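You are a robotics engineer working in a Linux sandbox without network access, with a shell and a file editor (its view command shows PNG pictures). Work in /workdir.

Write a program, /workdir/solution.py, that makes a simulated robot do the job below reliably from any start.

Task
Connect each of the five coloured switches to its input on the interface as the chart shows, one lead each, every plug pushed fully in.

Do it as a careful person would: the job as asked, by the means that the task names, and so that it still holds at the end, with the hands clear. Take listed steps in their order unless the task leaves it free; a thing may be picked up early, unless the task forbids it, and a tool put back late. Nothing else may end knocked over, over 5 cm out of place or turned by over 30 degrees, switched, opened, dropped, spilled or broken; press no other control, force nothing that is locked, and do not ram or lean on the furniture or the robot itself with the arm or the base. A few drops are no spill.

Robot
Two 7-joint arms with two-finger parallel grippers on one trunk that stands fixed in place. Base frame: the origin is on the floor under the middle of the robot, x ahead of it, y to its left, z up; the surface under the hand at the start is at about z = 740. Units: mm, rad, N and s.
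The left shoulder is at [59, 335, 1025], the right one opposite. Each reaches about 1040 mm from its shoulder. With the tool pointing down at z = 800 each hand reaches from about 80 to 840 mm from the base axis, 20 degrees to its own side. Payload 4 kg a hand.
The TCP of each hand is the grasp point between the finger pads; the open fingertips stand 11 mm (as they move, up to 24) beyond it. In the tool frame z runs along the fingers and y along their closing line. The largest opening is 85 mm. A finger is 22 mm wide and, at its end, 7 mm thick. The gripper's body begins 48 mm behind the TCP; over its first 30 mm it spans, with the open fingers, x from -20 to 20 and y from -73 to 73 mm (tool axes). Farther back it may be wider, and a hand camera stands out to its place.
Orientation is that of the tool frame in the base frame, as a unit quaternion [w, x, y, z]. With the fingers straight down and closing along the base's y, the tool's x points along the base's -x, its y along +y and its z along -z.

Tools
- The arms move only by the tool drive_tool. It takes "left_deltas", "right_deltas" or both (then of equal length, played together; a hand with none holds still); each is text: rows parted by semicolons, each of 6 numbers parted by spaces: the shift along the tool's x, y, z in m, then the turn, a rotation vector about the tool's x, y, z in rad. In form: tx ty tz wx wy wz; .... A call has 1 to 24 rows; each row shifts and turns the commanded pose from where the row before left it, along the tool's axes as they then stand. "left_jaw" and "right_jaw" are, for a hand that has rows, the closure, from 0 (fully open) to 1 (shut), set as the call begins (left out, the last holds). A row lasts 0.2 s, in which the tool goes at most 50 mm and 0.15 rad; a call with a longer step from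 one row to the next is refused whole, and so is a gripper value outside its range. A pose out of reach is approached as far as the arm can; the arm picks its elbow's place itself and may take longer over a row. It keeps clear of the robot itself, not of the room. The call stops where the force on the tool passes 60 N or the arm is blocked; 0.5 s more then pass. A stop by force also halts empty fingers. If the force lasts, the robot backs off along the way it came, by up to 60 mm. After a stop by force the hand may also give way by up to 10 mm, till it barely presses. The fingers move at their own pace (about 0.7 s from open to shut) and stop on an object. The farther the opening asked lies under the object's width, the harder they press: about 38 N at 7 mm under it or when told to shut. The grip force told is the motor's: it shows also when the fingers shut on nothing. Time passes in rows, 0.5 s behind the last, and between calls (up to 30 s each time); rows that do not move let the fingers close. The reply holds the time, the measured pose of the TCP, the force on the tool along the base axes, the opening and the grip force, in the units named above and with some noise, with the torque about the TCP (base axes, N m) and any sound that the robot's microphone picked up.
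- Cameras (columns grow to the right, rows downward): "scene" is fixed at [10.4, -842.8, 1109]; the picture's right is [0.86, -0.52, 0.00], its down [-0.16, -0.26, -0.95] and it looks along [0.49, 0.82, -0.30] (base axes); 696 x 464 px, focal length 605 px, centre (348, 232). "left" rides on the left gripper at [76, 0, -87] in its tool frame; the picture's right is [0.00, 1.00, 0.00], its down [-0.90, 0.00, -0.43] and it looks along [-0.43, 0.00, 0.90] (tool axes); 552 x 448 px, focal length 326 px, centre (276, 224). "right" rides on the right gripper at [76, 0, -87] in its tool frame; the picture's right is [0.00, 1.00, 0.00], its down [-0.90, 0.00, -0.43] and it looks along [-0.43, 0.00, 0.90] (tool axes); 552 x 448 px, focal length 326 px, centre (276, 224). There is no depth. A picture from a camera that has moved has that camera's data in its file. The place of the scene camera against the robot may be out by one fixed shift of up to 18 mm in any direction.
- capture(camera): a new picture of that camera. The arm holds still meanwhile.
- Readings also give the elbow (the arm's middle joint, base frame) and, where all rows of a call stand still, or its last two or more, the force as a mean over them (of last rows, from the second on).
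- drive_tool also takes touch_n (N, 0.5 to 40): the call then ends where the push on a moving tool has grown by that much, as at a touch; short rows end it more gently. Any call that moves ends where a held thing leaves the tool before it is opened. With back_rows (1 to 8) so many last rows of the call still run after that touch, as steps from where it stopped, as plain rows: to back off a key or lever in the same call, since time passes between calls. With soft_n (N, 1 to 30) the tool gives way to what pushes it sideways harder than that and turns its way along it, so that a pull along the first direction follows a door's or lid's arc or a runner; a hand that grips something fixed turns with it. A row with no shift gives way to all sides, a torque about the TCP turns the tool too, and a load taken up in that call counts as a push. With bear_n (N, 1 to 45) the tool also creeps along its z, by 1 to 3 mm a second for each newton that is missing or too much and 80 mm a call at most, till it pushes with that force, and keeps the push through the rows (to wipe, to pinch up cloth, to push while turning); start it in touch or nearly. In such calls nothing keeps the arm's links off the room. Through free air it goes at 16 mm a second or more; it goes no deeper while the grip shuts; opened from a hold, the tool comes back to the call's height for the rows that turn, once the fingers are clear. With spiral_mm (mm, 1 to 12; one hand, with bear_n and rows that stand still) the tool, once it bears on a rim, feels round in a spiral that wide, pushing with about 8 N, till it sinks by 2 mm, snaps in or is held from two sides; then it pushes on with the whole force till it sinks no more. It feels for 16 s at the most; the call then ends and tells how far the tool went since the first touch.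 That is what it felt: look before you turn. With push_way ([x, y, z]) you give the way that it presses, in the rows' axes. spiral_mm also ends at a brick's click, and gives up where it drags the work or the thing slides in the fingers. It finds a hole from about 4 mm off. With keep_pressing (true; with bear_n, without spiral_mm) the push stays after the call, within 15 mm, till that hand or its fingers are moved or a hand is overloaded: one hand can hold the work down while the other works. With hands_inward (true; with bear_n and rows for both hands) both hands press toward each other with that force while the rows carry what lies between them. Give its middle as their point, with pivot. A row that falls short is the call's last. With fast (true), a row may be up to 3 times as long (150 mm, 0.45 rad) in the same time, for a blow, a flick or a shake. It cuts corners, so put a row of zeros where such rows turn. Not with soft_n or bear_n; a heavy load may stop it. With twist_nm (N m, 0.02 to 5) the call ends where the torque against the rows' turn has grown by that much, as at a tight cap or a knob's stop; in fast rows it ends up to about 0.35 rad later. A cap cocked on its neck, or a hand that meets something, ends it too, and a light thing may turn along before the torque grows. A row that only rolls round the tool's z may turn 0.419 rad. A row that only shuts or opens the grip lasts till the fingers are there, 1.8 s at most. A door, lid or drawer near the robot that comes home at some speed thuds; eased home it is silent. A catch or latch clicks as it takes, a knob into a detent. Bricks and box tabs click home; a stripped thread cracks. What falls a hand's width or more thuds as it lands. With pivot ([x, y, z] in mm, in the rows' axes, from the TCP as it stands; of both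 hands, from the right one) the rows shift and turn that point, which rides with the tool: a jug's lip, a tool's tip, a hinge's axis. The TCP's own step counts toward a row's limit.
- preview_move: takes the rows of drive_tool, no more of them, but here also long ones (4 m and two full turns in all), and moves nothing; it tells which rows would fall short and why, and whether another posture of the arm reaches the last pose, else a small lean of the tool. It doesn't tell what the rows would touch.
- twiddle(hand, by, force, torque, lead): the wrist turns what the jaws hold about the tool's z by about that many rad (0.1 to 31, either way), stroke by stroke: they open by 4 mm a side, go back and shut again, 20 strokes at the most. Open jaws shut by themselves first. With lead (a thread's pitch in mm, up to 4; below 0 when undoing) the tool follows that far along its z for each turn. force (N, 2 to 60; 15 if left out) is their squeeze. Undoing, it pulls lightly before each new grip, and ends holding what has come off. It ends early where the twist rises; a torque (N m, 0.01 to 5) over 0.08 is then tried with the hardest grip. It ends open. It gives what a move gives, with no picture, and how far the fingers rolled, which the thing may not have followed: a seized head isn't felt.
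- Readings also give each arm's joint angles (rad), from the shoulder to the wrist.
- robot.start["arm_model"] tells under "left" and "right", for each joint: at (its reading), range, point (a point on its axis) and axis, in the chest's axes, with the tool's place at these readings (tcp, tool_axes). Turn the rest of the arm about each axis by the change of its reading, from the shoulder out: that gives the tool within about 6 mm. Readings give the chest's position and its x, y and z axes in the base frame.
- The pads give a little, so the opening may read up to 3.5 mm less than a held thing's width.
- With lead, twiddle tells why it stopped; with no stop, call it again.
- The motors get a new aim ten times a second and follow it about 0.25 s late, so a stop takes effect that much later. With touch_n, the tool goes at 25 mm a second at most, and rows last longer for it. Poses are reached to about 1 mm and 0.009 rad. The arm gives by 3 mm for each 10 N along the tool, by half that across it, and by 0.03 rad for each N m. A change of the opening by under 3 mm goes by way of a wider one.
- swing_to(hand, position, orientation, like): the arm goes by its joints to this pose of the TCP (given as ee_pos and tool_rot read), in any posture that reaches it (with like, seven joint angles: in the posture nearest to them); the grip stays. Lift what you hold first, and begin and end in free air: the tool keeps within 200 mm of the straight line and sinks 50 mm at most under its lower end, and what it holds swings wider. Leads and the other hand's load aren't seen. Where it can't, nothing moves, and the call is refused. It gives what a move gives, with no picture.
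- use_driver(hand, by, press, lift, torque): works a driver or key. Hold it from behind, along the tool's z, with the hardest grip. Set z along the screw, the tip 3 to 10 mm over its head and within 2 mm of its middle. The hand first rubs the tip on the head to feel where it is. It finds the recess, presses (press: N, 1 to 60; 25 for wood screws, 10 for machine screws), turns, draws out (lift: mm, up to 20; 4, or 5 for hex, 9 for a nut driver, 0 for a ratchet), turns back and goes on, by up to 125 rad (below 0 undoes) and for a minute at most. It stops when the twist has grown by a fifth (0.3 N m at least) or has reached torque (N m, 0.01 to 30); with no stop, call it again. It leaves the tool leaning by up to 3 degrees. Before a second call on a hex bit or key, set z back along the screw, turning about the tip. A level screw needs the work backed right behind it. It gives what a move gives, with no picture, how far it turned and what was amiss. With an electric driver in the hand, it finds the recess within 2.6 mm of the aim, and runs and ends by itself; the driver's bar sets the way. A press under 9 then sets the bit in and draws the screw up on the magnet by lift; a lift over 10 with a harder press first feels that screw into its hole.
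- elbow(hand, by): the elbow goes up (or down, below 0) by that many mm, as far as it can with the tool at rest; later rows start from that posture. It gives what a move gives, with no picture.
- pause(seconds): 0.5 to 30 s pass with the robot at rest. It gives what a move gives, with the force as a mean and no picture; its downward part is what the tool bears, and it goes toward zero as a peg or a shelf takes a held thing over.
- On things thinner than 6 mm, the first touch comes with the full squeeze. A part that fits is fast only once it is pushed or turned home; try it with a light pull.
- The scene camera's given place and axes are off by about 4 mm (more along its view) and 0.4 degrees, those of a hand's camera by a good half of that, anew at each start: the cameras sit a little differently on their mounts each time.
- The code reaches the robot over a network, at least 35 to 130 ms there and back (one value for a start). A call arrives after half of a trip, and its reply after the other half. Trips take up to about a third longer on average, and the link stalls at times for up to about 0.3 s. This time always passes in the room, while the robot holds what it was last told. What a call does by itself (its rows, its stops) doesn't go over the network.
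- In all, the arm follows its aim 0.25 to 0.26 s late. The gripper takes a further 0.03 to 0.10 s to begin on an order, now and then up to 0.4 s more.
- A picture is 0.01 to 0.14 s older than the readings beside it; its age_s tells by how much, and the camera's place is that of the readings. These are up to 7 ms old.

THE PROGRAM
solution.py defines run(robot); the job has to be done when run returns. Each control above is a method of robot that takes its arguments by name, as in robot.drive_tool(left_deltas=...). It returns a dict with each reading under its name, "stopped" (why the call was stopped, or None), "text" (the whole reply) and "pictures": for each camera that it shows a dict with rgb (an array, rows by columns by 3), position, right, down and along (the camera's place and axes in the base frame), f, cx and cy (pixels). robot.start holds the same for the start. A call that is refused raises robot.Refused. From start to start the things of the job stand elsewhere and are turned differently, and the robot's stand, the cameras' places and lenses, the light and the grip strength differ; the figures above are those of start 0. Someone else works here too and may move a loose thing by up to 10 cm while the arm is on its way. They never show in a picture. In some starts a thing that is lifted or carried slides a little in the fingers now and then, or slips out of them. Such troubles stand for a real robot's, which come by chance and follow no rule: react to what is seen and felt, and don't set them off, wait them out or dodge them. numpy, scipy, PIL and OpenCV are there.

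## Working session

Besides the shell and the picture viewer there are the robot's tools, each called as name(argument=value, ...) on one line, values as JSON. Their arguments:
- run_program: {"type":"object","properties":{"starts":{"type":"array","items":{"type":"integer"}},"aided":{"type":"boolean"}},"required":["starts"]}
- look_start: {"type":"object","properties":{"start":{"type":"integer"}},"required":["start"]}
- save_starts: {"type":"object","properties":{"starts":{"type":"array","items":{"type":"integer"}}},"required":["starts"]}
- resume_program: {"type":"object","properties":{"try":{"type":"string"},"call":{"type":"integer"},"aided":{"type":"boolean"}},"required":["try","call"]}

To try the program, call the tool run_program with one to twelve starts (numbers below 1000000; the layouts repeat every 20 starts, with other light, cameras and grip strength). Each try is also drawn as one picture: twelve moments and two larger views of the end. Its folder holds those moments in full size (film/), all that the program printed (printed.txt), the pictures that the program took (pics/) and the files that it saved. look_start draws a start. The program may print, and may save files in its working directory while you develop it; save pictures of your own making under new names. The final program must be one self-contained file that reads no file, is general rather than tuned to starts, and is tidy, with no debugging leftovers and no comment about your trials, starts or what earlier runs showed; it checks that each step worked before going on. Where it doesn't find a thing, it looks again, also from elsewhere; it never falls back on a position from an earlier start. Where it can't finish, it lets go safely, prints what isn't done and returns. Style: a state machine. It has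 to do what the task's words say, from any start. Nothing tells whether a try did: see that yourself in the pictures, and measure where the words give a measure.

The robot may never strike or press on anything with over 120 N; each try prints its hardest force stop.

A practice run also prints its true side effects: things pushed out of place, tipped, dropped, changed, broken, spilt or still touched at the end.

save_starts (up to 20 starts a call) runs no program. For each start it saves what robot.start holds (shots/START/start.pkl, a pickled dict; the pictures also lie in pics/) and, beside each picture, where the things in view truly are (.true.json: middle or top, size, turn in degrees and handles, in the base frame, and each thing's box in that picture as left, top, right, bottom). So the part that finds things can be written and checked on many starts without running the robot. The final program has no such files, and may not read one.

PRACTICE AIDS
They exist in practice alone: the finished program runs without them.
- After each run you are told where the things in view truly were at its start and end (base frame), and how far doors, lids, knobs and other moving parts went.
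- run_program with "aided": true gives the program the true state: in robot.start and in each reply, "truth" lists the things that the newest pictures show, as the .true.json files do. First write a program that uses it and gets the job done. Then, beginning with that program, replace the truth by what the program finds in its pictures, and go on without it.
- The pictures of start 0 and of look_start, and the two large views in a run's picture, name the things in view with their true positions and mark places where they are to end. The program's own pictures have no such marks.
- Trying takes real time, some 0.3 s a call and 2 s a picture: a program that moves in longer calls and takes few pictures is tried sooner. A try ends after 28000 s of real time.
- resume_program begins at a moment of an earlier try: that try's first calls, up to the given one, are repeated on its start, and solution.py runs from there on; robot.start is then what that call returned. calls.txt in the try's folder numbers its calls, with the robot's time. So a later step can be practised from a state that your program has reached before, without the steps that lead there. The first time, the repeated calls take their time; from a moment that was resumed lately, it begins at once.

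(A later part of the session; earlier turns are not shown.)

```bash
cd /workdir && cat src/f_job.py
```

```text
# ---------------------------------------------------------------- the job

class Job:
    """The state machine. Each state is a method that returns the next one."""

    def __init__(self, robot):
        self.robot = robot
        self.readings = Readings(robot.start)
        self.hands = [Hand(robot, name, self.readings) for name in SIDE]
        self.switches = self.inputs = self.chart = None
        self.seated = set()         # of (colour, "input" or "switch")
        self.unsure = set()         # those of them that have to be felt for again
        self.suspects = set()       # those of them that a pop may have come from
        self.proud = set()          # those of them that stand too high
        self.lowest = dict.fromkeys(ENDS, 1.5)      # how high the lowest plug of each row stands
        self.depths = [0.0]         # how much higher than expected the pushes have ended
        self.inspected = False
        self.colour = None          # that the lead in work is for
        self.doubted = None         # the end of it to be felt for or drawn out
        self.giver = self.taker = None
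        self.plug = None            # the lying plug to be picked up next
        self.held = None            # the plug in the frame of the hand that holds it
        self.spot = None            # where the lead's loose end was laid
        self.before = None          # the table there, before it was laid
        self.failed_picks = []
        self.failures = Counter()   # of each state, since a plug last went in
        self.failed = None          # the state that failed last
        self.patience = 40

    def run(self, state):
        while state and self.failures["finish"] < 5:
            try:
                state = state()
            except Exception as trouble:        # of whatever kind: a hand may still hold a plug
                print(f"{state.__name__}: {trouble}")
                self.failed = state.__name__
                self.failures[self.failed] += 1
                self.patience -= 1
                hopeless = self.patience <= 0 or max(self.failures.values()) >= 8 or self.failed == "finish"
                state = self.finish if hopeless else self.recover

    # -- places

    @property
    def tethered(self):
        """Whether the lead in work has its first plug in, and only that."""
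        return (self.colour, "input") in self.seated and (self.colour, "switch") not in self.seated

    @property
    def end(self):
        """The end of the lead in work that goes in next."""
        return "switch" if self.tethered else "input"

    def socket(self, colour, end):
        return self.switches[colour] if end == "switch" else self.inputs[self.chart[colour]]

    def place(self, ahead, aside, height):
        """A place given from the interface's middle socket."""
        return np.array([*self.inputs[3][:2] + (ahead, aside), height])

    def aside(self, point):
        return point[1] - self.inputs[3][1]

    def room(self, points):
        """How far these places are from the interface and the switch bank."""
        return np.minimum(distance_from(self.inputs, INTERFACE_SIZE, points),
                          distance_from(self.switches, BANK_SIZE, points))

    def meeting(self):
        """Where the plug changes hands."""
        place = self.place(-35, self.giver.side * 110, CARRY_HEIGHT)
        return place + max(NEAREST_MEETING - place[0], 0) * AHEAD

    def next_plug(self):
        """The state to go on with when both hands are empty."""
        if self.readings.popped:
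            self.suspects, self.readings.popped, self.inspected = set(self.seated), False, False
        complete = len(self.seated) == len(COLOURS) * len(ENDS)
        halves = {(colour, end) for colour, end in self.seated
                  if not all((colour, other) in self.seated for other in ENDS)}
        suspects = {end for end in self.suspects if self.inspected or end[0] == self.colour}
        unsure = self.unsure & self.seated or suspects & self.seated
        if self.proud:
            return self.turn_to(min(self.proud), self.unplug)
        if unsure:
            return self.turn_to(min(unsure), self.feel)
        if self.tethered and self.spot is not None and self.failures["pick"] < 4:
            return self.find_other_end
        if halves:
            return self.turn_to(min(halves), self.unplug)
        if self.failed == "choose_lead" and self.failures["choose_lead"] > 1:
            return self.fetch
        if not complete:
            return self.choose_lead
        return self.finish if self.inspected else self.inspect

    def turn_to(self, end, state):
        """Make that standing plug the one that a state works on."""
        if end[0] != self.colour:
            self.spot = None
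        self.colour, self.doubted = end
        return state

    def set_giver(self, hand):
        self.giver, self.taker = self.hands if hand is self.hands[0] else self.hands[::-1]

    @staticmethod
    def rise(hand, height=CLEAR_HEIGHT, step=40):
        if hand.aim[0][2] < height - 15:
            hand.move(hand.reachable([*hand.aim[0][:2], height]), step=step)

    def withdraw(self, hand):
        """Lift empty fingers out from among the cables, shaking off one that catches on them."""
        for attempt in range(6):
            if not hand.move(hand.reachable([*hand.aim[0][:2], CLEAR_HEIGHT]), step=5, touch_n=3):
                return
            pull = unit(hand.read("wrist_force") * np.array([1, 1, 0]) + 1e-3)
            hand.shift(30 * pull - 25 * UP, step=5, touch_n=4)
        raise Trouble(f"a cable is caught on the {hand.name} hand")

    def stand_by(self, hand, aside=330):
        """Take an empty hand out of the other's way."""
        self.rise(hand, CARRY_HEIGHT - 20)
        hand.park(self.place(20, hand.side * aside, 1020))

    def lift_lead(self, hand):
        """Lift a lead by one plug until it hangs free, well to the side of the work."""
        above = np.array([*hand.aim[0][:2], HANG_HEIGHT])
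        hand.move(*hand.outward(*hand.tipped(above, tool(tilt_and_yaw(hand.aim[1])[1]))), step=35)
        hand.move(*hand.outward(self.place(-15, hand.side * 440, HANG_HEIGHT), tool(0)), step=35, smooth=True)
        hand.check_hold()

    # -- states: getting to know the desk

    def survey(self):
        """Find the two rows of sockets, looking with both hands from several sides."""
        attempt = self.failures["survey"]
        left, right = self.hands
        left.park([450, 420, 1060])
        right.straighten()
        for ahead, aside in ((480, 0), (480, -180), (480, 150), (620, 0), (360, 0)):
            view = right.look(np.array([ahead, aside, BANK_TOP]), 420 - 20 * attempt, 180, 18)
            bank = even_row(find_rings(view), (60, 120), 9)
            if bank is not None:
                break
        else:
            raise Trouble("the switch bank was not found")
        middle, views = bank[2] - [47, 0, 0], [view]
        for hand in (right, left):
            for aside, distance, yaw, lean in (
                    (-60, 270, 180, 22), (0, 290, -hand.side * 90, -15), (70, 260, 0, -10)):
                target = middle + [0, hand.side * aside, 0]
                views.append(hand.look(target, distance + 12 * attempt, yaw, lean - 3 * attempt))
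            hand.park([450, middle[1] + hand.side * 400, 1040])
        self.switches, self.inputs = survey_sockets(views)
        return self.read_plan

    def read_plan(self):
        """Read the chart that stands behind the switches."""
        hand, lean = self.hands[0], 50 - 3 * self.failures["read_plan"]
        for aside, distance in ((110, 400), (0, 450), (220, 400), (-120, 450), (110, 330)):
            self.chart = read_chart(hand.look(self.place(350, aside, 850), distance, 180, lean))
            if self.chart:
                print("chart:", self.chart)
                return self.choose_lead
        raise Trouble("the chart could not be read")

    # -- states: from the table into the socket

    def pick_cost(self, hand, plug, table):
        """How awkward a lying plug is to pick up."""
        pose = hand.pick_pose(plug)
        room = self.room(plug.face + np.outer([10, 0, -10], plug.axis)).min()
        if pose is None or room < 24:
            return np.inf
        slant = np.degrees(np.arccos(min(-pose[1][2, 2], 1)))
        failed = sum(np.linalg.norm(plug.face - place) < 15 for place in self.failed_picks)
        return (1500 * table.clutter(plug) + 6 * slant + 3 * max(50 - room, 0) + 250 * failed
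                + 0.5 * abs(self.aside(plug.face)))

    def colour_rank(self, colour):
        """Switches in reach first, then inputs on the lead's own side, and of those the innermost."""
        beside = self.giver.side * self.aside(self.socket(colour, "input"))
        over_switch = np.array([*self.socket(colour, "switch")[:2], CARRY_HEIGHT])
        return self.taker.slack(over_switch, tool(0)) < -15, beside < -10, abs(beside)

    def choose_lead(self):
        """Find a free lead, the nearest and clearest first, and the colour that it is for."""
        colours = [c for c in COLOURS if (c, "input") not in self.seated]
        attempt = self.failures["choose_lead"]
        places = [(20, 270), (20, 500)] + [(-60, 60), (200, 400), (0, 650)] * (attempt > 0)
        for hand in self.hands if self.giver is None else (self.giver, self.taker):
            self.set_giver(hand)
            if self.taker.side * self.aside(self.taker.aim[0]) < 300:
                self.stand_by(self.taker)
            for ahead, aside in places:
                target = self.place(ahead, hand.side * (aside - 15 * attempt), TABLE_TOP)
                table = TableMap(hand.look(target, 400, -hand.side * 90))
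                plugs = [(self.pick_cost(hand, plug, table), plug) for plug in table.plugs()]
                cost, self.plug = min(plugs, key=lambda p: p[0], default=(np.inf, None))
                if cost < MOST_AWKWARD:
                    self.colour = min(colours, key=self.colour_rank)
                    return self.clear_socket
        raise Trouble("no free lead was found")

    def clear_socket(self):
        """Move cables off the next socket, so that the plug does not come to sit on one."""
        hand, socket = self.giver, self.socket(self.colour, self.end)
        for length in (50, 66, 82):
            cable = cable_across(hand.look(socket, 240, -hand.side * 90), socket)
            if cable is None:
                break
            if hand is self.giver and hand.slack(socket + 200 * UP, tool(0)) < 70:
                self.stand_by(hand)
                hand = self.taker
            self.wipe(hand, self.best_stroke(socket, *cable, length))
        if hand is self.taker:
            self.stand_by(hand)
        return self.pick

    def best_stroke(self, socket, normal, offset, length):
        """The stroke over a socket, clear of plugs and switches, that leaves a cable farthest off."""
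        strokes = np.arange(-14, length + 1, 4)[:, None] * direction(np.arange(0, 360, 15))[:, None]
        places = socket + strokes
        blocked = places[..., 0] > min(ring[0] for ring in self.switches.values()) + 30
        if socket[2] < self.inputs[3][2]:
            blocked |= distance_from(self.inputs, INTERFACE_SIZE, places) < 13
        for end in self.seated:
            blocked |= np.linalg.norm((places - self.socket(*end))[..., :2], axis=-1) < 22
        left_at = np.abs(offset + LASTING_SHIFT * strokes @ normal)
        left_at[(blocked.cumsum(1) > 0) | (np.arange(strokes.shape[1]) < 6)] = -1
        way, steps = np.unravel_index(left_at.argmax(), left_at.shape)
        return places[way, [0, steps]]

    def wipe(self, hand, stroke):
        """Push a cable aside with shut fingers, just over the surface."""
        start, end = stroke + FINGER_REACH * UP
        hand.move([*start[:2], CLEAR_HEIGHT], tool(-hand.side * 90), gap=0)
        hand.move(start + 32 * UP, step=25)
        hand.move(start - 3 * UP, step=4, touch_n=3)
        if hand.aim[0][2] < start[2] + 5:
            hand.shift(1.2 * UP, step=3)
            hand.shift(end - start, step=5, touch_n=4)
            hand.shift(-12 * unit(end - start) + 6 * UP, step=10)
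        self.withdraw(hand)

    def pick(self):
        """Pick a lying plug up by the front of its barrel."""
        hand, middle = self.giver, middle_of(self.plug)
        self.failed_picks.append(self.plug.face)
        first = hand.look(middle, 260, heading(-self.plug.axis), roll=18, gap=PICK_GAP)
        near = [p for p in TableMap(first).plugs() if np.linalg.norm(middle_of(p) - middle) < 15]
        if not near or hand.pick_pose(near[0]) is None:
            raise Trouble("the plug is no longer where it was")
        pos, rot = hand.pick_pose(near[0])
        hand.move(pos + 75 * UP, rot, step=40, rest=1)
        plug, contrast = fit_lying_plug(near[0], [first, hand.picture()])
        if min(contrast) < SHADED_CONTRAST or hand.pick_pose(plug) is None:
            raise Trouble("the plug is no longer where it was")
        pos, rot = hand.pick_pose(plug)
        hand.pinch(pos, rot)
        hand.check_hold()
        self.held = to_tool(plug, [*hand.pose[0][:2], pos[2]], rot)
        hand.move(*hand.outward(np.array([*pos[:2], CARRY_HEIGHT]), rot), step=35)
        hand.straighten()
        hand.check_hold()
        self.failed_picks.pop()
        return self.hand_over if self.tethered else self.lay_out

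    def clear_spot(self, hand, table):
        """A place for the loose end, and the way from there toward the socket."""
        socket = self.socket(self.colour, "input")
        spots = np.array([self.place(ahead, hand.side * aside, TABLE_TOP + BARREL_RADIUS)
                          for ahead in range(-70, 61, 10) for aside in range(200, 341, 10)])
        ways = unit((socket - [20, 0, 0] - spots) * [1, 1, 0])
        trails = spots[:, None] + ways[:, None] * np.arange(-45, 46, 15)[:, None]
        room = self.room(trails).min(1)
        free = np.minimum(table.clearance(trails).min(1), room) - np.maximum(40 - room, 0)

        def merit(k):
            stretch = np.linalg.norm((spots[k] - socket)[:2])
            cramped = max(hand.crowding(spots[k] + HANG_LENGTH * UP, tool(0)) - 60, 0)
            return min(free[k], 45) - 0.2 * (cramped + abs(stretch - TETHER))

        best = max(range(len(spots)), key=merit)
        return spots[best], ways[best]

    def lay_out(self):
        """Lift the whole lead and lay its loose end down where it can be found again."""
        hand = self.giver
        self.lift_lead(hand)
        self.before = TableMap(hand.picture())
        self.spot, way = self.clear_spot(hand, self.before)
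        start, rot = (self.spot - (OVERHANG + RUN_UP) * way) * [1, 1, 0], tool(heading(way))
        hand.move(*hand.tipped(start + HANG_HEIGHT * UP, rot), step=30, smooth=True)
        # A shallow first stretch makes the plug trail; a steep one may push it ahead, pin first.
        touching = start + (TABLE_TOP + HANG_LENGTH - 10) * UP
        end = start + np.linalg.norm((self.meeting() - start)[:2]) * way + (CARRY_HEIGHT + 30) * UP
        hand.follow([touching, touching + 110 * way - 35 * UP, end], hand.tipped(end, rot)[1], step=28)
        hand.straighten()
        hand.check_hold()
        return self.hand_over

    def hand_over(self):
        """The other hand takes the plug from behind, along its axis."""
        giver, taker = self.giver, self.taker
        rot = tool(-giver.side * 90, -45)
        giver.move(self.meeting() - rot @ self.held.face, rot, step=35, rest=1)
        giver.check_hold()
        pos, rot = giver.pose
        plug = to_base(self.held, pos, rot)
        rear = self.held.face - 0.75 * BARREL_LENGTH * self.held.axis
        play = TAKE_PLAY + 2 * self.failures["hand_over"]
        pos, rot = pos + rot @ [FINGER_HALF_WIDTH + play + FINGER_REACH, 0, rear[2]], -rot[:, ::-1]
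        taker.move(pos - 70 * rot[:, 2], rot, gap=TAKE_GAP)
        taker.move(pos, step=20)
        taker.settle()
        giver.check_hold()
        taker.grip(0)
        taker.check_hold()
        self.held = to_tool(plug, *taker.pose)
        giver.grip(TAKE_GAP)
        giver.shift(-50 * giver.aim[1][:, 2], step=25)
        taker.check_hold()
        return self.measure

    def measure(self):
        """See with the free hand's camera how the plug sits in the fingers."""
        giver, taker = self.giver, self.taker
        rot = tool(giver.side * 90, -45) @ turn(UP, 90 * giver.side * (1 if self.end == "switch" else -1))
        taker.move(self.meeting() - rot @ self.held.face, rot, step=35)
        taker.check_hold()
        guess, views = to_base(self.held, *taker.pose), []
        for lean, roll in ((-45, 16), (-22, 10), (-55, 22), (-35, 0)):
            views.append(giver.look(self.meeting(), 150, -giver.side * 90, lean, -giver.side * roll, step=40))
            plug, contrast = fit_plug(guess, views, taker.pose[1][:, 0], (5, 6, 0), (15, 0), length=9)
            if np.sum(contrast) > 0.64 and max(contrast) > LEAST_CONTRAST:
                self.held = to_tool(plug, *taker.pose)
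                self.stand_by(giver, max(330, 260 + giver.side * self.aside(self.socket(self.colour, self.end))))
                return self.insert
        raise Trouble("the held plug was not made out")

    def insert(self):
        """Push the plug into its socket, feeling for the hole, until it snaps home."""
        hand, socket = self.taker, self.socket(self.colour, self.end)
        rot = tool(PUSH_YAW[self.end], np.degrees(np.arctan2(self.held.axis[0], self.held.axis[2])))
        home = socket - rot @ self.held.face
        span = (socket - self.socket(self.colour, "input")) * [1, 1, 0]
        short = span * max(1 - LONGEST_SPAN / (np.linalg.norm(span) + 1), 0)
        hand.move([*(home - short)[:2], CARRY_HEIGHT], rot, step=35)
        hand.move(home + (PIN_LENGTH + 4) * UP, step=25)
        hand.settle()
        hand.check_hold()
        reply = hand.drive([hand.aim] * 2, bear_n=PUSH_FORCE, spiral_mm=4 + min(self.failures["insert"], 3),
                           push_way=list(self.held.axis))
        depth = hand.pose[0][2] - home[2]
        if not heard(reply, "snap") or depth > 4:
            raise Trouble("the plug did not go home")
        self.depths.append(depth)
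        return self.seat

    def seat(self):
        """Let go of the plug, and feel whether it is fully in."""
        hand, end = self.taker, self.end
        place = self.socket(self.colour, end).copy()
        place[1] = to_base(self.held, *hand.pose).face[1]
        self.seated.add((self.colour, end))
        self.unsure.add((self.colour, end))
        self.inspected = False
        hand.grip(RELEASE_GAP)
        # Going out sideways slips the cable from the fingers' joints, where it could be caught.
        hand.shift(SIDESTEP * direction(PUSH_YAW[end]) + 4 * UP, step=10)
        hand.shed_cable()
        hand.move([*hand.aim[0][:2], place[2] + BARREL_BACK + FINGER_REACH + 6], step=10)
        # A kinked cable may keep the fingers off the barrel: a push as deep as the others counts too.
        went_home = self.depths[-1] < np.median(self.depths[:-1]) + 1.2
        return self.press(hand, end, place, np.inf if went_home else 1.3)

    def press(self, hand, end, place, tolerance):
        """Press on the back of a standing plug's barrel, and go on by how high it stands."""
        back, rot = place + (BARREL_BACK + FINGER_REACH) * UP, tool(PUSH_YAW[end])
        hand.move(back + 6 * UP, rot, step=10)
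        hand.settle()
        hand.grip(PRESS_GAP)
        hand.drive([hand.aim] * 8, bear_n=SEAT_FORCE)
        forced_apart = hand.gap - PRESS_GAP         # by the rounded edge of the barrel
        height = hand.pose[0][2] - back[2] + 0.7 * forced_apart
        self.unsure.discard((self.colour, end))
        self.suspects.discard((self.colour, end))
        hand.grip(RELEASE_GAP)
        hand.follow([back + 3 * UP, back + SIDESTEP * rot[:, 0] + 12 * UP], rot)
        hand.shed_cable()
        self.withdraw(hand)
        self.stand_by(hand)
        if forced_apart < 2:
            if height < -5:
                self.seated.discard((self.colour, end))
                self.suspects.clear()
                raise Trouble(f"the {self.colour} lead's {end} plug did not stay in")
            self.lowest[end] = min(height, self.lowest[end])
        if height > self.lowest[end] + tolerance:
            self.proud.add((self.colour, end))
            self.suspects.clear()
            raise Trouble(f"the {self.colour} lead's {end} plug stands too high")
        self.failures.clear()
        return self.next_plug()

    def find_other_end(self):
        """Find the loose plug of the lead whose first plug is seated: the one that is new there."""
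        hand, socket = self.giver, self.socket(self.colour, "input")
        way = unit((socket - self.spot) * [1, 1, 0])

        def misfit(plug):
            offset = (plug.face - self.spot) * [1, 1, 0]
            offset -= way * np.clip(offset @ way, 0, 80)
            return np.linalg.norm(offset) + abs(wrap(heading(-plug.axis) - heading(way)))

        for target in (self.spot + 30 * way, self.place(-70, hand.side * 100, TABLE_TOP),
                       self.place(0, hand.side * 340, TABLE_TOP)):
            table = TableMap(hand.look(target, 340, -hand.side * 90))
            new = sorted((p for p in table.plugs() if self.before.was_without(p) and self.room(p.face) > 0
                          and np.linalg.norm(p.face - socket) < HANG_LENGTH), key=misfit)
            is_plain = len(new) == 1 or (new and misfit(new[0]) < min(misfit(new[1]) - 40, 80))
            if is_plain and self.pick_cost(hand, new[0], table) < MOST_AWKWARD:
                self.plug = new[0]
                return self.clear_socket
        self.spot = None
        raise Trouble(f"the loose end of the {self.colour} lead cannot be picked up")

    def inspect(self):
        """See that every plug still stands on its socket."""
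        hand = self.hands[0]
        self.stand_by(self.hands[1], 400)
        views = [hand.look(self.place(40, aside, INTERFACE_TOP), 260, 180, 38) for aside in (-70, 70)]
        for end in self.seated:
            socket = self.socket(*end)
            gaps = [shows_gap(view, socket) for view in views if view.shows(socket, 20)]
            if gaps and all(gaps):
                self.unsure.add(end)
        self.inspected = True
        return self.next_plug()

    # -- states: when something has gone wrong

    def recover(self):
        """Part the hands, and go on from what they still hold."""
        if self.chart is None:
            return self.survey if self.inputs is None else self.read_plan
        holder = next((hand for hand in (self.giver, self.taker) if hand.holds_plug), None)
        for hand in (self.taker, self.giver):
            if self.failed == "recover" and hand.aim[0][2] > CARRY_HEIGHT - 40:
                hand.straighten()
            if hand is not holder:
                hand.grip(PICK_GAP)
                if hand.aim[0][2] < CLEAR_HEIGHT and abs(self.aside(hand.aim[0])) < 280:
                    hand.move(hand.reachable(hand.aim[0] - 60 * hand.aim[1][:, 2]), step=25)
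                self.stand_by(hand)
        if holder is None:
            return self.next_plug()
        self.rise(holder, CARRY_HEIGHT, step=20)
        holder.straighten()
        if self.failed in ("unplug", "draw_out"):
            return self.draw_out
        if self.failures[self.failed] % 3:
            if self.failed == "insert":
                return self.measure
            if self.failed == "hand_over" and holder is self.giver:
                return self.hand_over
        return self.put_down

    def fetch(self):
        """Drag a lead whose plugs cannot be picked up into the open by its cable."""
        choices = []
        for hand in self.hands:
            for ahead, aside in ((-50, 100), (20, 320)):
                table = TableMap(hand.look(self.place(ahead, hand.side * aside, TABLE_TOP), 360, -hand.side * 90))
                choices += [(self.pick_cost(hand, piece, table) - 2 * min(self.room(piece.face), 100), hand, piece)
                            for piece in table.cables() if hand.side * self.aside(piece.face) > -40]
            self.stand_by(hand)
        cost, hand, piece = min(choices, key=lambda choice: choice[0], default=(np.inf, None, None))
        if cost > MOST_AWKWARD:
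            raise Trouble("no cable lies free on the table")
        self.set_giver(hand)
        self.failed_picks.append(piece.face)
        pos, rot = hand.pick_pose(piece)
        hand.move(*hand.outward(np.array([*pos[:2], CLEAR_HEIGHT]), rot), gap=PICK_GAP)
        hand.move(pos + 75 * UP, step=35)
        hand.pinch(pos, rot)
        goal = self.place(-30, hand.side * min(abs(self.aside(pos)) + 220, 450), pos[2] + 100)
        if not hand.move(pos + 50 * UP, step=5, touch_n=4):
            hand.move(*hand.tipped(goal, rot), step=5, touch_n=4)
        hand.grip(PICK_GAP)
        self.withdraw(hand)
        return self.choose_lead

    def come_over(self, height):
        """Bring the nearer hand down round the doubted plug, its fingertips to that height."""
        socket, rot = self.socket(self.colour, self.doubted), tool(PUSH_YAW[self.doubted])
        hand, other = sorted(self.hands, key=lambda hand: -hand.side * self.aside(socket))
        self.stand_by(other, 400)
        pos = socket + (height + FINGER_REACH) * UP
        hand.move([*pos[:2], CLEAR_HEIGHT], rot, gap=RELEASE_GAP)
        hand.move(socket + (BARREL_LENGTH + RELIEF_LENGTH + FINGER_REACH + 5) * UP, step=25)
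        hand.settle()
        if hand.move(pos, step=5, touch_n=8):
            raise Trouble("something is in the fingers' way")
        return hand

    def feel(self):
        """Feel for a plug that may have come out."""
        hand = self.come_over(BARREL_BACK + 6)
        return self.press(hand, self.doubted, self.socket(self.colour, self.doubted), 2.8)

    def unplug(self):
        """Take hold of a plug that stands too high, or whose lead has to be started again."""
        hand = self.come_over(PICK_LENGTH)
        self.held = Plug(np.array([0, 0, FINGER_REACH + PICK_LENGTH]), UP)
        hand.grip(0)
        if hand.gap > BARREL_RADIUS:
            hand.check_hold()
        else:                       # it has come out already
            hand.grip(RELEASE_GAP)
            self.rise(hand)
            self.stand_by(hand)
        return self.draw_out

    def draw_out(self):
        """Pull that plug out of its socket."""
        popped = self.readings.popped
        for hand in self.hands:
            if hand.holds_plug:
                self.rise(hand, INTERFACE_TOP + 75, step=8)
                hand.check_hold()
        self.readings.popped = popped
        self.seated.discard((self.colour, self.doubted))
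        self.proud.discard((self.colour, self.doubted))
        return self.put_down

    def carry_off(self, hand, attempt):
        """Bring a held plug down to just over the table, beside the work."""
        if not self.tethered:
            spot = self.place(-20, hand.side * 230, TABLE_TOP)
            if attempt == 0:
                self.lift_lead(hand)
        elif self.spot is None or attempt > 0:
            spot = self.place(-20, np.copysign(200, self.aside(self.socket(self.colour, "input"))), TABLE_TOP)
        else:
            spot = self.spot
        self.rise(hand, CARRY_HEIGHT, step=25)
        side = np.sign(self.aside(spot))
        rot = tool(side * 90, -45) if self.held.axis[2] > 0.7 else tool(-side * 90)
        pos = spot - rot @ self.held.face
        hand.move(*hand.tipped(pos + 155 * UP, rot), step=30)
        hand.move(*hand.tipped(pos + 30 * UP, rot), step=25)

    def put_down(self):
        """Set down what a hand holds and let go: where it is, if it cannot be carried off."""
        attempt = self.failures["put_down"] + self.failures["finish"]
        for hand in self.hands:
            if hand.holds_plug:
                if attempt < 2:
                    self.carry_off(hand, attempt)
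                if attempt < 4:
                    hand.move([*hand.aim[0][:2], TABLE_TOP], step=4, touch_n=3)
                hand.grip(TAKE_GAP)
                self.rise(hand)
                self.stand_by(hand)
        return self.next_plug()

    def finish(self):
        """Leave the hands empty and clear of the work."""
        if self.inputs is not None:
            self.put_down()
            for hand in self.hands:
                self.stand_by(hand, 400)
        return None

    def report(self):
        undone = [f"the {colour} lead's {end} plug is not fully in" for colour in COLOURS for end in ENDS
                  if (colour, end) not in self.seated - self.proud]
        print("not done: " + "; ".join(undone) if undone else "all five switches are connected")
```

```bash
cd /workdir && cat src/c_view.py src/d_sockets.py src/e_plugs.py; cat src/z_final.py; cat src/z_dev.py; cat tmp/cfg0.py
```

```text
# ---------------------------------------------------------------- pictures

class View:
    """A picture of a hand camera, with the camera's pose corrected by its mount error."""

    FINGERS_FROM_ROW = 250

    def __init__(self, picture, hand):
        self.hand = hand
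        self.rgb = np.asarray(picture["rgb"], np.float32)
        self.grey = self.rgb.mean(2)
        self.focal, self.centre = picture["f"], np.array([picture["cx"], picture["cy"]]) - 0.5
        self.told_eye = np.array(picture["position"], float)
        axes = np.column_stack([picture[k] for k in ("right", "down", "along")])
        self.told_axes = Rotation.from_matrix(axes).as_matrix()

    def camera(self, error=None):
        error = self.hand.mount_error if error is None else error
        return (self.told_eye + self.told_axes @ error[:3],
                self.told_axes @ Rotation.from_rotvec(np.radians(error[3:])).as_matrix())

    @property
    def eye(self):
        return self.camera()[0]

    def project(self, points, error=None):
        eye, axes = self.camera(error)
        local = (points - eye) @ axes
        return self.centre + self.focal * local[..., :2] / np.maximum(local[..., 2:], 1e-3)

    def ray(self, pixel):
        return unit(self.camera()[1] @ [*(np.asarray(pixel) - self.centre), self.focal])

    def shows(self, points, margin=3):
        u, v = np.moveaxis(self.project(points), -1, 0)
        return ((u > margin) & (u < self.grey.shape[1] - margin)
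                & (v > margin) & (v < self.FINGERS_FROM_ROW))

    def sample(self, points, image=None):
        """Grey values (or those of another image of this view) where these points appear."""
        image = self.grey if image is None else image
        pixels = self.project(points).astype(np.float32).reshape(-1, 2)
        count = len(pixels)
        pixels = np.pad(pixels, ((0, -count % 1024), (0, 0))).reshape(-1, 1024, 2)
        values = cv2.remap(image, pixels, None, cv2.INTER_LINEAR, borderMode=cv2.BORDER_REPLICATE)
        return values.reshape(-1, *image.shape[2:])[:count].reshape(points.shape[:-1] + image.shape[2:])

    def level_grid(self, z, step=1.0):
        """A grid of points at height z that covers the free part of the picture."""
        right, low = self.grey.shape[1], self.FINGERS_FROM_ROW
        rays = np.array([self.ray(p) for p in ((0, 0), (right, 0), (0, low), (right, low))])
        corners = self.eye + rays * ((z - self.eye[2]) / np.minimum(rays[:, 2], -0.5))[:, None]
        xs, ys = (np.arange(corners[:, k].min(), corners[:, k].max(), step) for k in (0, 1))
        return np.stack([*np.meshgrid(xs, ys, indexing="ij"), np.full((len(xs), len(ys)), z)], -1)


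def disc(radius, inner=-1.0):
    """A filter kernel that averages over a disc or a ring."""
    span = np.arange(-int(radius), int(radius) + 1)
    reach = np.hypot(*np.meshgrid(span, span))
    mask = ((reach <= radius) & (reach > inner)).astype(np.float32)
    return mask / mask.sum()


def spread(radius, inner=-1.0):
    return (disc(radius, inner) > 0).astype(np.uint8)


def peaks(score, least, radius):
    """Grid indices of the local maxima above a level, the highest first."""
    found = np.argwhere((score >= cv2.dilate(score, spread(radius))) & (score > least))
    return [tuple(index) for index in found[np.argsort(-score[tuple(found.T)])]]


def colour_name(rgb):
    """The name of a colour, given relative to white."""
    hue, saturation, _ = cv2.cvtColor(np.float32([[rgb]]), cv2.COLOR_RGB2HSV)[0, 0]
    if saturation < 0.25:
        return "white"
    return min(HUES, key=lambda name: abs(wrap(hue - HUES[name])))


def white_of(view):
    """The colour of white things in this view."""
    pixels = view.rgb[:view.FINGERS_FROM_ROW].reshape(-1, 3)
    least = pixels.min(1)
    return np.median(pixels[least >= np.percentile(least, 85)], 0)


def even_row(points, spacing, tolerance):
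    """The five evenly spaced places in a line that most of the points agree with."""
    best, best_score = None, 0.0
    for a, b in itertools.combinations(points, 2):
        if spacing[0] < np.linalg.norm(b - a) / 4 < spacing[1]:
            row = np.linspace(a, b, 5)
            misses = np.linalg.norm(row[:, None] - np.array(points), axis=2).min(1)
            score = np.maximum(1 - (misses / tolerance) ** 2, 0).sum()
            if (misses < tolerance).sum() >= 4 and score > best_score:
                best, best_score = row, score
    return best


# ---------------------------------------------------------------- sockets and chart

def find_rings(view):
    """Middles of the coloured rings round the switches' sockets."""
    grid = view.level_grid(BANK_TOP)
    value = view.rgb.max(2)
    flat = np.log(view.sample(grid, value) + 8)
    around = cv2.filter2D(flat, -1, disc(RING_RADIUS + 8, RING_RADIUS + 3))
    score = cv2.filter2D(flat, -1, disc(RING_RADIUS - 2, 4)) - around
    score[~view.shows(grid, 18) | (around > np.log(0.6 * white_of(view).max()))] = 0
    spokes = direction(np.arange(0, 360, 7.5))
    radii = np.arange(RING_RADIUS - 5, RING_RADIUS + 5, 0.25)
    found = []
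    for index in peaks(score, 0.25, 12)[:12]:
        points = grid[index] + spokes[:, None] * radii[:, None]
        profile = view.sample(points, value)
        drop = profile[:, :-6] - profile[:, 6:]
        weight = np.maximum(drop - 0.5 * drop.max(1, keepdims=True), 1e-6)
        rim = spokes[:, :2] * ((weight * radii[3:-3]).sum(1) / weight.sum(1))[:, None]
        fit = least_squares(lambda c: np.linalg.norm(rim - c[:2], axis=1) - c[2],
                            [0, 0, RING_RADIUS], loss="cauchy", f_scale=0.3)
        if (np.mean(np.abs(fit.fun) < 0.7) > 0.65 and abs(fit.x[2] - RING_RADIUS) < 2
                and view.shows(points).mean() > 0.9):
            found.append(grid[index] + [*fit.x[:2], 0])
    return found


def ring_colour(view, ring):
    points = ring + 0.6 * RING_RADIUS * direction(np.arange(0, 360, 15))
    return colour_name(np.median(view.sample(points, view.rgb), 0) / white_of(view))


def find_dots(view):
    """Middles of small dark holes in a clean, bright surface at the interface's height."""
    grid = view.level_grid(INTERFACE_TOP, 0.5)
    flat = view.sample(grid)
    around = cv2.erode(flat, spread(13, 9))
    score = 1 - cv2.filter2D(flat, -1, disc(3)) / (around + 1)
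    score[~view.shows(grid, 10) | (around < 0.5 * white_of(view).mean())] = 0
    found = []
    for i, j in peaks(score, 0.12, 8)[:20]:
        patch = np.s_[max(i - 8, 0):i + 9, max(j - 8, 0):j + 9]
        weight = np.maximum(around[i, j] - flat[patch], 0)[..., None]
        found.append((grid[patch] * weight).sum((0, 1)) / weight.sum())
    return found


def survey_sockets(views):
    """Both rows of sockets, found together with the mount errors of the hand cameras.

    Returns the switches' sockets by colour and the interface's by number.
    """
    rings = [(view, p) for view in views for p in find_rings(view)]
    bank = even_row([p for _, p in rings], (60, 120), 9)
    if bank is None:
        raise Trouble("the switches' sockets were not found")
    dots = [(view, p) for view in views for p in find_dots(view)
            if np.linalg.norm(bank - p, axis=1).min() > 30]
    inputs = even_row([p for _, p in dots], (28, 55), 8)
    if inputs is None:
        raise Trouble("the interface's sockets were not found")
    rough = np.vstack([bank, inputs])
    seen = [(view, np.linalg.norm(rough - p, axis=1).argmin(), view.project(p))
            for view, p in rings + dots if np.linalg.norm(rough - p, axis=1).min() < 14]
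    hands = list({view.hand.name: view.hand for view in views}.values())

    def rows(x):
        return np.vstack([np.linspace(r[[0, 1, 4]], r[[2, 3, 4]], 5) for r in x[:10].reshape(2, 5)])

    def misfit(x):
        places, errors = rows(x), x[10:].reshape(-1, 6)
        return np.concatenate([(view.project(places[k], errors[hands.index(view.hand)]) - pixel) / 0.3
                               for view, k, pixel in seen] + [(errors / MOUNT_SPREAD).ravel()])

    x = np.concatenate([(*row[0, :2], *row[4]) for row in (bank, inputs)] + [np.zeros(6 * len(hands))])
    x = least_squares(misfit, x, loss="soft_l1").x
    fit = least_squares(misfit, x, loss="cauchy", f_scale=2.0)
    if np.median(np.abs(fit.fun)) > 2:
        raise Trouble("the views of the sockets do not agree")
    for hand, error in zip(hands, fit.x[10:].reshape(-1, 6)):
        hand.mount_error = error
    bank, inputs = rows(fit.x).reshape(2, 5, 3)

    votes = [[ring_colour(view, bank[k]) for view, at, _ in seen if at == k] or [None] for k in range(5)]
    colours = [max(names, key=names.count) for names in votes]
    if set(colours) != set(COLOURS):
        raise Trouble("the switches' colours were not made out")

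    # The inputs count from the left, read with the label's dark title strip at the top.
    strip = np.linspace(inputs[0], inputs[4], 40)
    top = 20 * unit(np.cross(UP, inputs[4] - inputs[0]))
    if sum(np.median(v.sample(strip + top)) - np.median(v.sample(strip - top))
           for v in views if v.shows(strip + top).all() and v.shows(strip - top).all()) > 0:
        inputs = inputs[::-1]
    return dict(zip(colours, bank)), dict(enumerate(inputs, 1))


def distance_from(sockets, size, points):
    """How far these places are from the box that has this row of sockets."""
    before, behind, half = size
    row = np.array(sorted(sockets.values(), key=lambda socket: socket[1]))
    left = unit(row[4] - row[0])
    ahead, aside = (points - row[2]) @ np.cross(left, UP), (points - row[2]) @ left
    return np.hypot(ahead - np.clip(ahead, -before, behind), aside - np.clip(aside, -half, half))


def find_discs(view, hue):
    """Middles and areas of the round patches of one hue."""
    hsv = cv2.cvtColor(view.rgb / white_of(view), cv2.COLOR_RGB2HSV)
    mask = (np.abs(wrap(hsv[..., 0] - hue)) < 24) & (hsv[..., 1] > 0.4) & (hsv[..., 2] > 0.2)
    mask = cv2.morphologyEx(mask.astype(np.uint8), cv2.MORPH_OPEN, spread(3))
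    _, _, stats, middles = cv2.connectedComponentsWithStats(mask)
    return [(*middle, area) for (_, _, wide, high, area), middle in zip(stats[1:], middles[1:])
            if 120 < area < 3000 and area > 0.6 * wide * high and 0.5 < wide / high < 2]


def outline_strength(view, middle, area):
    """How clearly a thin, dark, round line of about that area runs near that pixel."""
    paper = cv2.morphologyEx(view.grey, cv2.MORPH_CLOSE, spread(3))
    ink = cv2.dilate(1 - view.grey / (paper + 1), spread(1))
    shifts, sizes = np.arange(-6, 7), np.sqrt(area / np.pi) * np.arange(0.85, 1.35, 0.08)
    rings = np.array(list(itertools.product(shifts, shifts, sizes, sizes)))[:, None]
    pixels = middle + rings[..., :2] + rings[..., 2:] * direction(np.arange(0, 360, 15))[:, :2]
    along = cv2.remap(ink, pixels.astype(np.float32), None, cv2.INTER_LINEAR)
    return np.percentile(along, 15, axis=1).max()


def read_chart(view):
    """The input for each colour. The chart has a row with a disc for each, input 1 at the top."""
    for four in itertools.product(*(find_discs(view, hue) for hue in HUES.values())):
        names, discs = zip(*sorted(zip(HUES, four), key=lambda d: -view.ray(d[1][:2])[2]))
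        discs, choices = np.array(discs), []
        if discs[:, 2].max() > 2.5 * discs[:, 2].min():
            continue
        for white in range(5):
            rows = np.delete(np.arange(5), white)
            column = np.vander(np.arange(5), 3) @ np.polyfit(rows, discs, 2)
            steps = np.diff(column[:, :2], axis=0)
            size = np.linalg.norm(steps.mean(0))
            if (np.abs(steps - steps.mean(0)).max() < 0.25 * size
                    and np.abs(column[rows, :2] - discs[:, :2]).max() < 0.1 * size):
                choices.append((outline_strength(view, column[white, :2], discs[:, 2].mean()), white))
        if choices and max(choices)[0] > 0.12:
            white = max(choices)[1]
            return {name: k for k, name in enumerate((*names[:white], "white", *names[white:]), 1)}
    return None


# ---------------------------------------------------------------- plugs

def outline_contrast(view, faces, axes, blur, length):
    """How much darker the picture is just inside than just outside a plug's outline.

    One row for each plug, one column for each stretch of the outline. With less than the
    barrel's whole `length` in sight, its sides, its face and the pin count.
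    """
    sight = unit(view.eye - faces)
    across = unit(np.cross(axes, sight))
    facing = np.sign((sight * axes).sum(1, keepdims=True))
    frames = np.stack([axes, across, facing * np.cross(axes, across)], 1)
    steps, stretches = np.linspace(0, 1, 8), []
    for hand in (1, -1):
        stretches.append([((-1 - t * (length - 2), hand * BARREL_RADIUS, 0), (0, hand, 0)) for t in steps])

    def rim(along, angles, outward):
        return [((along, BARREL_RADIUS * np.sin(a), outward * BARREL_RADIUS * np.cos(a)), (outward, 0, 0))
                for a in np.radians([*angles, *np.negative(angles)])]

    stretches.append(rim(0, (25, 34, 43, 54), 1))
    if length == BARREL_LENGTH:
        stretches.append(rim(-length, (46, 50, 54, 58), -1))
        stretches.append([((-length - RELIEF_LENGTH * t, hand * np.interp(t, (0, 1), RELIEF_RADII), 0),
                           (0, hand, 0)) for t in (0.3, 0.5, 0.7, 0.9) for hand in (1, -1)])
    else:
        stretches.append([((PIN_LENGTH * t, hand * PIN_RADIUS, 0), (0, hand, 0))
                          for t in (0.35, 0.5, 0.65, 0.8) for hand in (1, -1)])
    places, normals = np.moveaxis(np.array(stretches), 2, 0)
    inside, outside = (view.sample(faces[:, None] + (places + step * normals).reshape(-1, 3) @ frames)
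                       for step in (-blur, blur))
    contrast = (outside - inside) / (np.maximum(outside, inside) + 20)
    contrast = contrast.reshape(len(faces), -1, 8)
    if length != BARREL_LENGTH:         # the shiny pin may be brighter or darker than its ground
        contrast[:, 3] = 2.5 * np.minimum(np.abs(contrast[:, 3]), 0.25)
    return contrast.mean(2)


def fit_plug(guess, views, across, shifts, tilts, length=BARREL_LENGTH):
    """The plug near a guess whose outline best fits the views, and how distinct it is in each.

    It may shift along its axis, along `across` and square to both, and tilt the last two ways.
    """
    across = unit(across - guess.axis * (across @ guess.axis))
    frame = np.array([guess.axis, across, np.cross(guess.axis, across)])
    spans = np.array([*shifts, *np.radians(tilts)])
    finest = max(np.linalg.norm(view.eye - guess.face) / view.focal for view in views) * 1.2

    def plugs(x):
        axes = unit(guess.axis + x[:, 3:] @ frame[1:])
        return guess.face + x[:, :3] @ frame + (axes - guess.axis) * length / 2, axes

    best, chance = np.zeros((1, 5)), np.random.default_rng(0)
    for scale in 0.65 ** np.arange(9):
        trials = best + scale * spans * chance.uniform(-1, 1, (400, 5))
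        blur = max(finest, 2.5 * scale)
        scores = sum(outline_contrast(view, *plugs(trials), blur, length).sum(1) for view in views)
        scores -= 0.01 * ((trials / (spans + 1e-9)) ** 2).sum(1)
        best = trials[np.argsort(-scores)[:5]].mean(0, keepdims=True)
    faces, axes = plugs(best)
    contrast = [outline_contrast(view, faces, axes, max(1.5, 1.4 * finest), length)[0] for view in views]
    return Plug(faces[0], axes[0]), [(c.mean() + c[:3].min()) / 2 for c in contrast]


def fit_lying_plug(guess, views):
    """As fit_plug, for a plug on the table, whose cable may hold its back end up."""
    starts = [Plug(guess.face, direction(heading(guess.axis), -droop)) for droop in range(0, 31, 6)]
    return max((fit_plug(start, views, UP, (4, 2.5, 4), (1.5, 6)) for start in starts),
               key=lambda fit: sum(fit[1]) + 0.2 * fit[0].axis[2])


def plug_shape(ahead, aside):
    """The half width of a plug and the start of its cable, and the window in which that counts."""
    ahead = ahead - BARREL_LENGTH / 2
    behind = [0, 0.01, BARREL_LENGTH, BARREL_LENGTH + 0.01, BARREL_LENGTH + RELIEF_LENGTH, 40]
    radius = np.interp(-ahead, behind, [-1, BARREL_RADIUS, BARREL_RADIUS, *RELIEF_RADII, CABLE_RADIUS])
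    is_pin = (ahead > 0) & (ahead < PIN_LENGTH + 2) & (aside < 3)
    window = (ahead > -50) & (ahead < 24) & (aside < np.where(abs(ahead + 13) < 18, 11, 6))
    return radius, window & ~is_pin


def cable_shape(ahead, aside):
    """The same for a straight piece of cable with room for the fingers round it."""
    return CABLE_RADIUS, (abs(ahead) < 13) & (aside < 20)


class TableMap:
    """What one view shows of the table top, as if seen from straight above."""

    STEP = 1.5

    def __init__(self, view):
        self.view = view
        self.grid = view.level_grid(TABLE_TOP + BARREL_RADIUS, self.STEP)
        flat = view.sample(self.grid)
        ground = cv2.morphologyEx(flat, cv2.MORPH_CLOSE, spread(8))
        self.brightness = np.where(view.shows(self.grid), ground / white_of(view).mean(), 0)
        self.dark = np.float32(np.where(self.brightness > 0.2, 1 - flat / (ground + 1), 0))

    def at(self, layer, points, beyond=0.0):
        cells = (points[..., :2] - self.grid[0, 0, :2]) / self.STEP
        return map_coordinates(np.float32(layer), np.moveaxis(cells, -1, 0), order=1, cval=beyond)

    def likeness(self, shape, yaw):
        """How well the dark parts round each place agree with a shape that points that way."""
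        span = np.arange(-27, 28) * self.STEP
        places = np.stack(np.meshgrid(span, span, indexing="ij"), -1)
        aside = np.abs(places @ direction(yaw + 90)[:2])
        radius, window = shape(places @ direction(yaw)[:2], aside)
        pattern = cv2.GaussianBlur(np.clip((radius - aside) / self.STEP + 0.5, 0, 1), (0, 0), 0.6)
        pattern = (pattern - pattern[window].mean()) / pattern[window].std()
        match, mean, square = (
            cv2.filter2D(layer, -1, np.float32(kernel * window / window.sum()))
            for layer, kernel in ((self.dark, pattern), (self.dark, 1), (self.dark ** 2, 1)))
        return match / np.sqrt(np.maximum(square - mean ** 2, 0) + 0.005)

    def matches(self, shape, least):
        """The places on the bright table that look like a shape, each with its direction."""
        yaws = np.arange(0, 360, 7.5)
        likeness = np.array([self.likeness(shape, yaw) for yaw in yaws])
        return [(self.grid[i, j], direction(yaws[likeness[:, i, j].argmax()]))
                for i, j in peaks(likeness.max(0), least, 6)
                if self.at(self.brightness, self.grid[i, j] + 16 * direction(yaws)).mean() > 0.33]

    def plugs(self):
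        """The plugs that lie in full view."""
        guesses = [Plug(middle + axis * BARREL_LENGTH / 2, axis)
                   for middle, axis in self.matches(plug_shape, 0.6)]
        fits = [fit_plug(guess, [self.view], UP, (3, 0, 2), (0, 8)) for guess in guesses
                if self.view.shows(guess.face + np.outer([10, -45], guess.axis), 6).all()]
        return [plug for plug, contrast in fits if contrast[0] > SURE_CONTRAST]

    def cables(self):
        """Pieces of cable that lie alone, each as the two plugs that could lie in its place."""
        around = 18 * direction(np.arange(0, 360, 15))
        return [Plug(middle, way * axis) for middle, axis in self.matches(cable_shape, 0.7)
                if self.at(self.brightness, middle + around).min() > 0.45 for way in (1, -1)]

    def clearance(self, points):
        """How far these places are from anything but bare table."""
        bare = np.uint8((self.brightness > 0.45) & (self.dark < 0.17))
        return self.STEP * self.at(cv2.distanceTransform(bare, cv2.DIST_L2, 5), points)

    def clutter(self, plug):
        """How much lies where the fingers would close on a plug."""
        ahead, aside = np.meshgrid(np.arange(-12, 15, 2), [-19, -16, -13, -10, 10, 13, 16, 19])
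        points = plug.face + ahead[..., None] * plug.axis + aside[..., None] * np.cross(UP, plug.axis)
        return np.mean(self.at(self.dark, points) > 0.3)

    def was_without(self, plug):
        """Whether this view shows the place of a plug, and no barrel there."""
        points = middle_of(plug) + np.array(list(itertools.product((-9, -4, 0, 4, 9), (-3, 0, 3)))) @ [
            plug.axis, np.cross(UP, plug.axis)]
        return self.at(self.brightness, points).min() > 0.3 and self.at(self.dark, points).mean() < 0.25


def cable_across(view, socket):
    """A cable that passes over a socket or close by, as its normal and its offset that way."""
    offsets = np.arange(4.5, 9.1, 0.5)[:, None, None] * direction(np.arange(0, 360, 6))
    rgb = view.sample(socket + offsets, view.rgb) / white_of(view)
    value, chroma = rgb.max(-1), np.ptp(rgb, axis=-1)
    shade = chroma if np.median(chroma / value) > 0.25 else value
    cable = offsets[shade < 0.62 * np.percentile(shade, 75)][:, :2]
    if len(cable) < 15:
        return None
    normal = np.linalg.eigh(np.cov(cable.T))[1][:, 0]
    offset = cable.mean(0) @ normal
    return (np.array([*normal, 0]), offset) if abs(offset) < 8 else None


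def shows_gap(view, socket):
    """Whether the surface shows where the near edge of a seated plug's barrel should hide it."""
    toward, white = heading(view.eye - socket), white_of(view)
    under = view.sample(socket + 3.2 * direction(toward + np.arange(-40, 41, 20)), view.rgb) / white
    around = view.sample(socket + 9.5 * direction(toward + np.arange(-100, 101, 10)), view.rgb) / white
    surface = around[np.argsort(around.max(1) + np.ptp(around, axis=1))[-5]]
    distinct = surface.max() > 0.6 or np.ptp(surface) > 0.15
    return distinct and np.linalg.norm(np.median(under, 0) - surface) < 0.28 * np.linalg.norm(surface)


def middle_of(plug):
    return plug.face - plug.axis * BARREL_LENGTH / 2


def to_base(plug, pos, rot):
    return Plug(pos + rot @ plug.face, rot @ plug.axis)


def to_tool(plug, pos, rot):
    """A held plug in the tool's frame; the fingers centre it between them."""
    flat = np.array([1.0, 0.0, 1.0])
    return Plug(flat * ((plug.face - pos) @ rot), unit(flat * (plug.axis @ rot)))


def run(robot):
    job = Job(robot)
    job.run(job.survey)
    job.report()


# ======== development harness ========
import pickle, time, os, sys
import glob as _glob
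RESUME = None
#CFG
np.set_printoptions(precision=1, suppress=True, linewidth=170)
LOG = open('log.txt', 'w')
def log(*a):
    print(*a, file=LOG, flush=True)

class Spy:
    def __init__(s, robot):
        s.r = robot; s.start = robot.start; s.Refused = robot.Refused; s.n = RESUME[1] if RESUME else 0; s.truth = {}
    def __getattr__(s, name):
        def call(**k):
            out = getattr(s.r, name)(**k); s.n += 1
            if name == 'capture':
                pickle.dump((k['camera'], out['pictures'][k['camera']], out.get('truth')), open(f'v{s.n:04d}.pkl', 'wb'))
                log(f'  [{s.n}] capture', k['camera'])
            elif 'clock' in out:
                h = 'left' if 'left_deltas' in k or k.get('hand') == 'left' else 'right'
                extra = [l for l in out['text'].split('\n') if 'heard' in l or 'since' in l or 'left the' in l]
                if 'spiral_mm' in k:
                    j = s.job; w, x, y, z = out[h + '_tool_rot']
                    log('  push face-socket', to_base(j.held, np.array(out[h + '_ee_pos']), Rotation.from_quat([x, y, z, w]).as_matrix()).face - j.socket(j.colour, j.end), 'snap' in out['text'], [l[-19:] for l in extra if 'since' in l])
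                elif 'bear_n' in k:
                    j = s.job; e = min(itertools.product(COLOURS, ENDS), key=lambda e: np.linalg.norm((j.socket(*e) - out[h + '_ee_pos'])[:2]))
                    log('  press', *e, h, np.array(out[h + '_ee_pos']) - j.socket(*e) - (BARREL_BACK + FINGER_REACH - 0.7 * (out[h + '_finger_gap'] - PRESS_GAP)) * UP, 'g', out[h + '_finger_gap'], 'F', out[h + '_wrist_force'][2])
                log(f'  [{s.n}] t{out["clock"]:.0f} {h[0]}', np.array(out[h + '_ee_pos']), 'F', np.array(out[h + '_wrist_force']),
                    'gap', out[h + '_finger_gap'], round(out[h + '_grasp_force']), 'q', np.array(out[h + '_joint angles']),
                    {a: b for a, b in k.items() if a.endswith('_n')} or '', (out['stopped'] or '')[:110], extra or '')
            return out
        return call

def _state(self):
    d = dict(self.__dict__); d.pop('robot', None); return d
Job.__getstate__ = Hand.__getstate__ = _state
_fit, _fl = fit_plug, fit_lying_plug
def fit_plug(guess, views, across, shifts, tilts, length=BARREL_LENGTH):
    p, c = _fit(guess, views, across, shifts, tilts, length)
    if length != BARREL_LENGTH: logfit(guess, p, c)
    return p, c
def fit_lying_plug(guess, views):
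    p, c = _fl(guess, views); logfit(guess, p, c); return p, c
def logfit(guess, p, c):
        log('  fit', p.face, 'yaw', round(heading(p.axis)), 'rise', round(np.degrees(np.arcsin(p.axis[2])), 1), 'moved', p.face - guess.face, 'turned', round(np.degrees(np.arccos(min(1, p.axis @ guess.axis))), 1), 'c', [round(float(x), 2) for x in c])

_ca = cable_across
def cable_across(view, socket):
    w = _ca(view, socket); log('  cable', w); return w

class _U(pickle.Unpickler):
    def find_class(s, m, n):
        return globals()[n] if n in ('Job', 'Hand', 'View', 'TableMap', 'Plug', 'Readings') else super().find_class(m, n)

def run(robot):
    import types
    me = types.ModuleType('devsol'); sys.modules['devsol'] = me
    for c in (Job, Hand, View, TableMap, Plug, Readings):
        c.__module__ = 'devsol'; setattr(me, c.__name__, c)
    spy = Spy(robot); t0 = time.time()
    if RESUME:
        job, first = _U(open(f'/workdir/runs/{RESUME[0]}/s{RESUME[1]:04d}.pkl', 'rb')).load()
        job.robot = spy
        for k, v in Job(spy).__dict__.items(): job.__dict__.setdefault(k, v)
        for h in job.hands: h.robot = spy
        job.lowest = job.lowest or dict.fromkeys(ENDS, 1.5)
        if len(RESUME) > 2: first = RESUME[2]
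    else:
        job, first = Job(spy), 'survey'
    def traced(name):
        f = getattr(job, name)
        def g():
            saved = {k: job.__dict__.pop(k) for k in STATES if k in job.__dict__}
            pickle.dump((job, name), open(f's{spy.n:04d}.pkl', 'wb')); job.__dict__.update(saved)
            log(f'== {name} @{spy.n} real {time.time() - t0:.0f}', job.colour, job.colour and job.end, 'held', job.held and (job.held.face, round(np.degrees(np.arctan2(job.held.axis[0], job.held.axis[2])), 1)), 'spot', job.spot)
            spy.job = job
            if hook(job, name, spy) or time.time() - t0 > 3900 or job.patience < 30: return None
            try:
                return f()
            except Exception as e:
                log('  !!', repr(e)); raise
        g.__name__ = name
        return g
    for name in STATES:
        if hasattr(job, name): setattr(job, name, traced(name))
    spy.job = job
    exp(job, spy) if 'exp' in globals() else job.run(getattr(job, first))
    job.report()
    print('seated', len(job.seated), 'calls', spy.n, 'real', round(time.time() - t0))

STATES = 'survey read_plan choose_lead pick lay_out hand_over measure insert find_other_end finish recover feel unplug inspect clear_socket seat put_down draw_out fetch'.split()
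def hook(job,name,spy):
    return False
```

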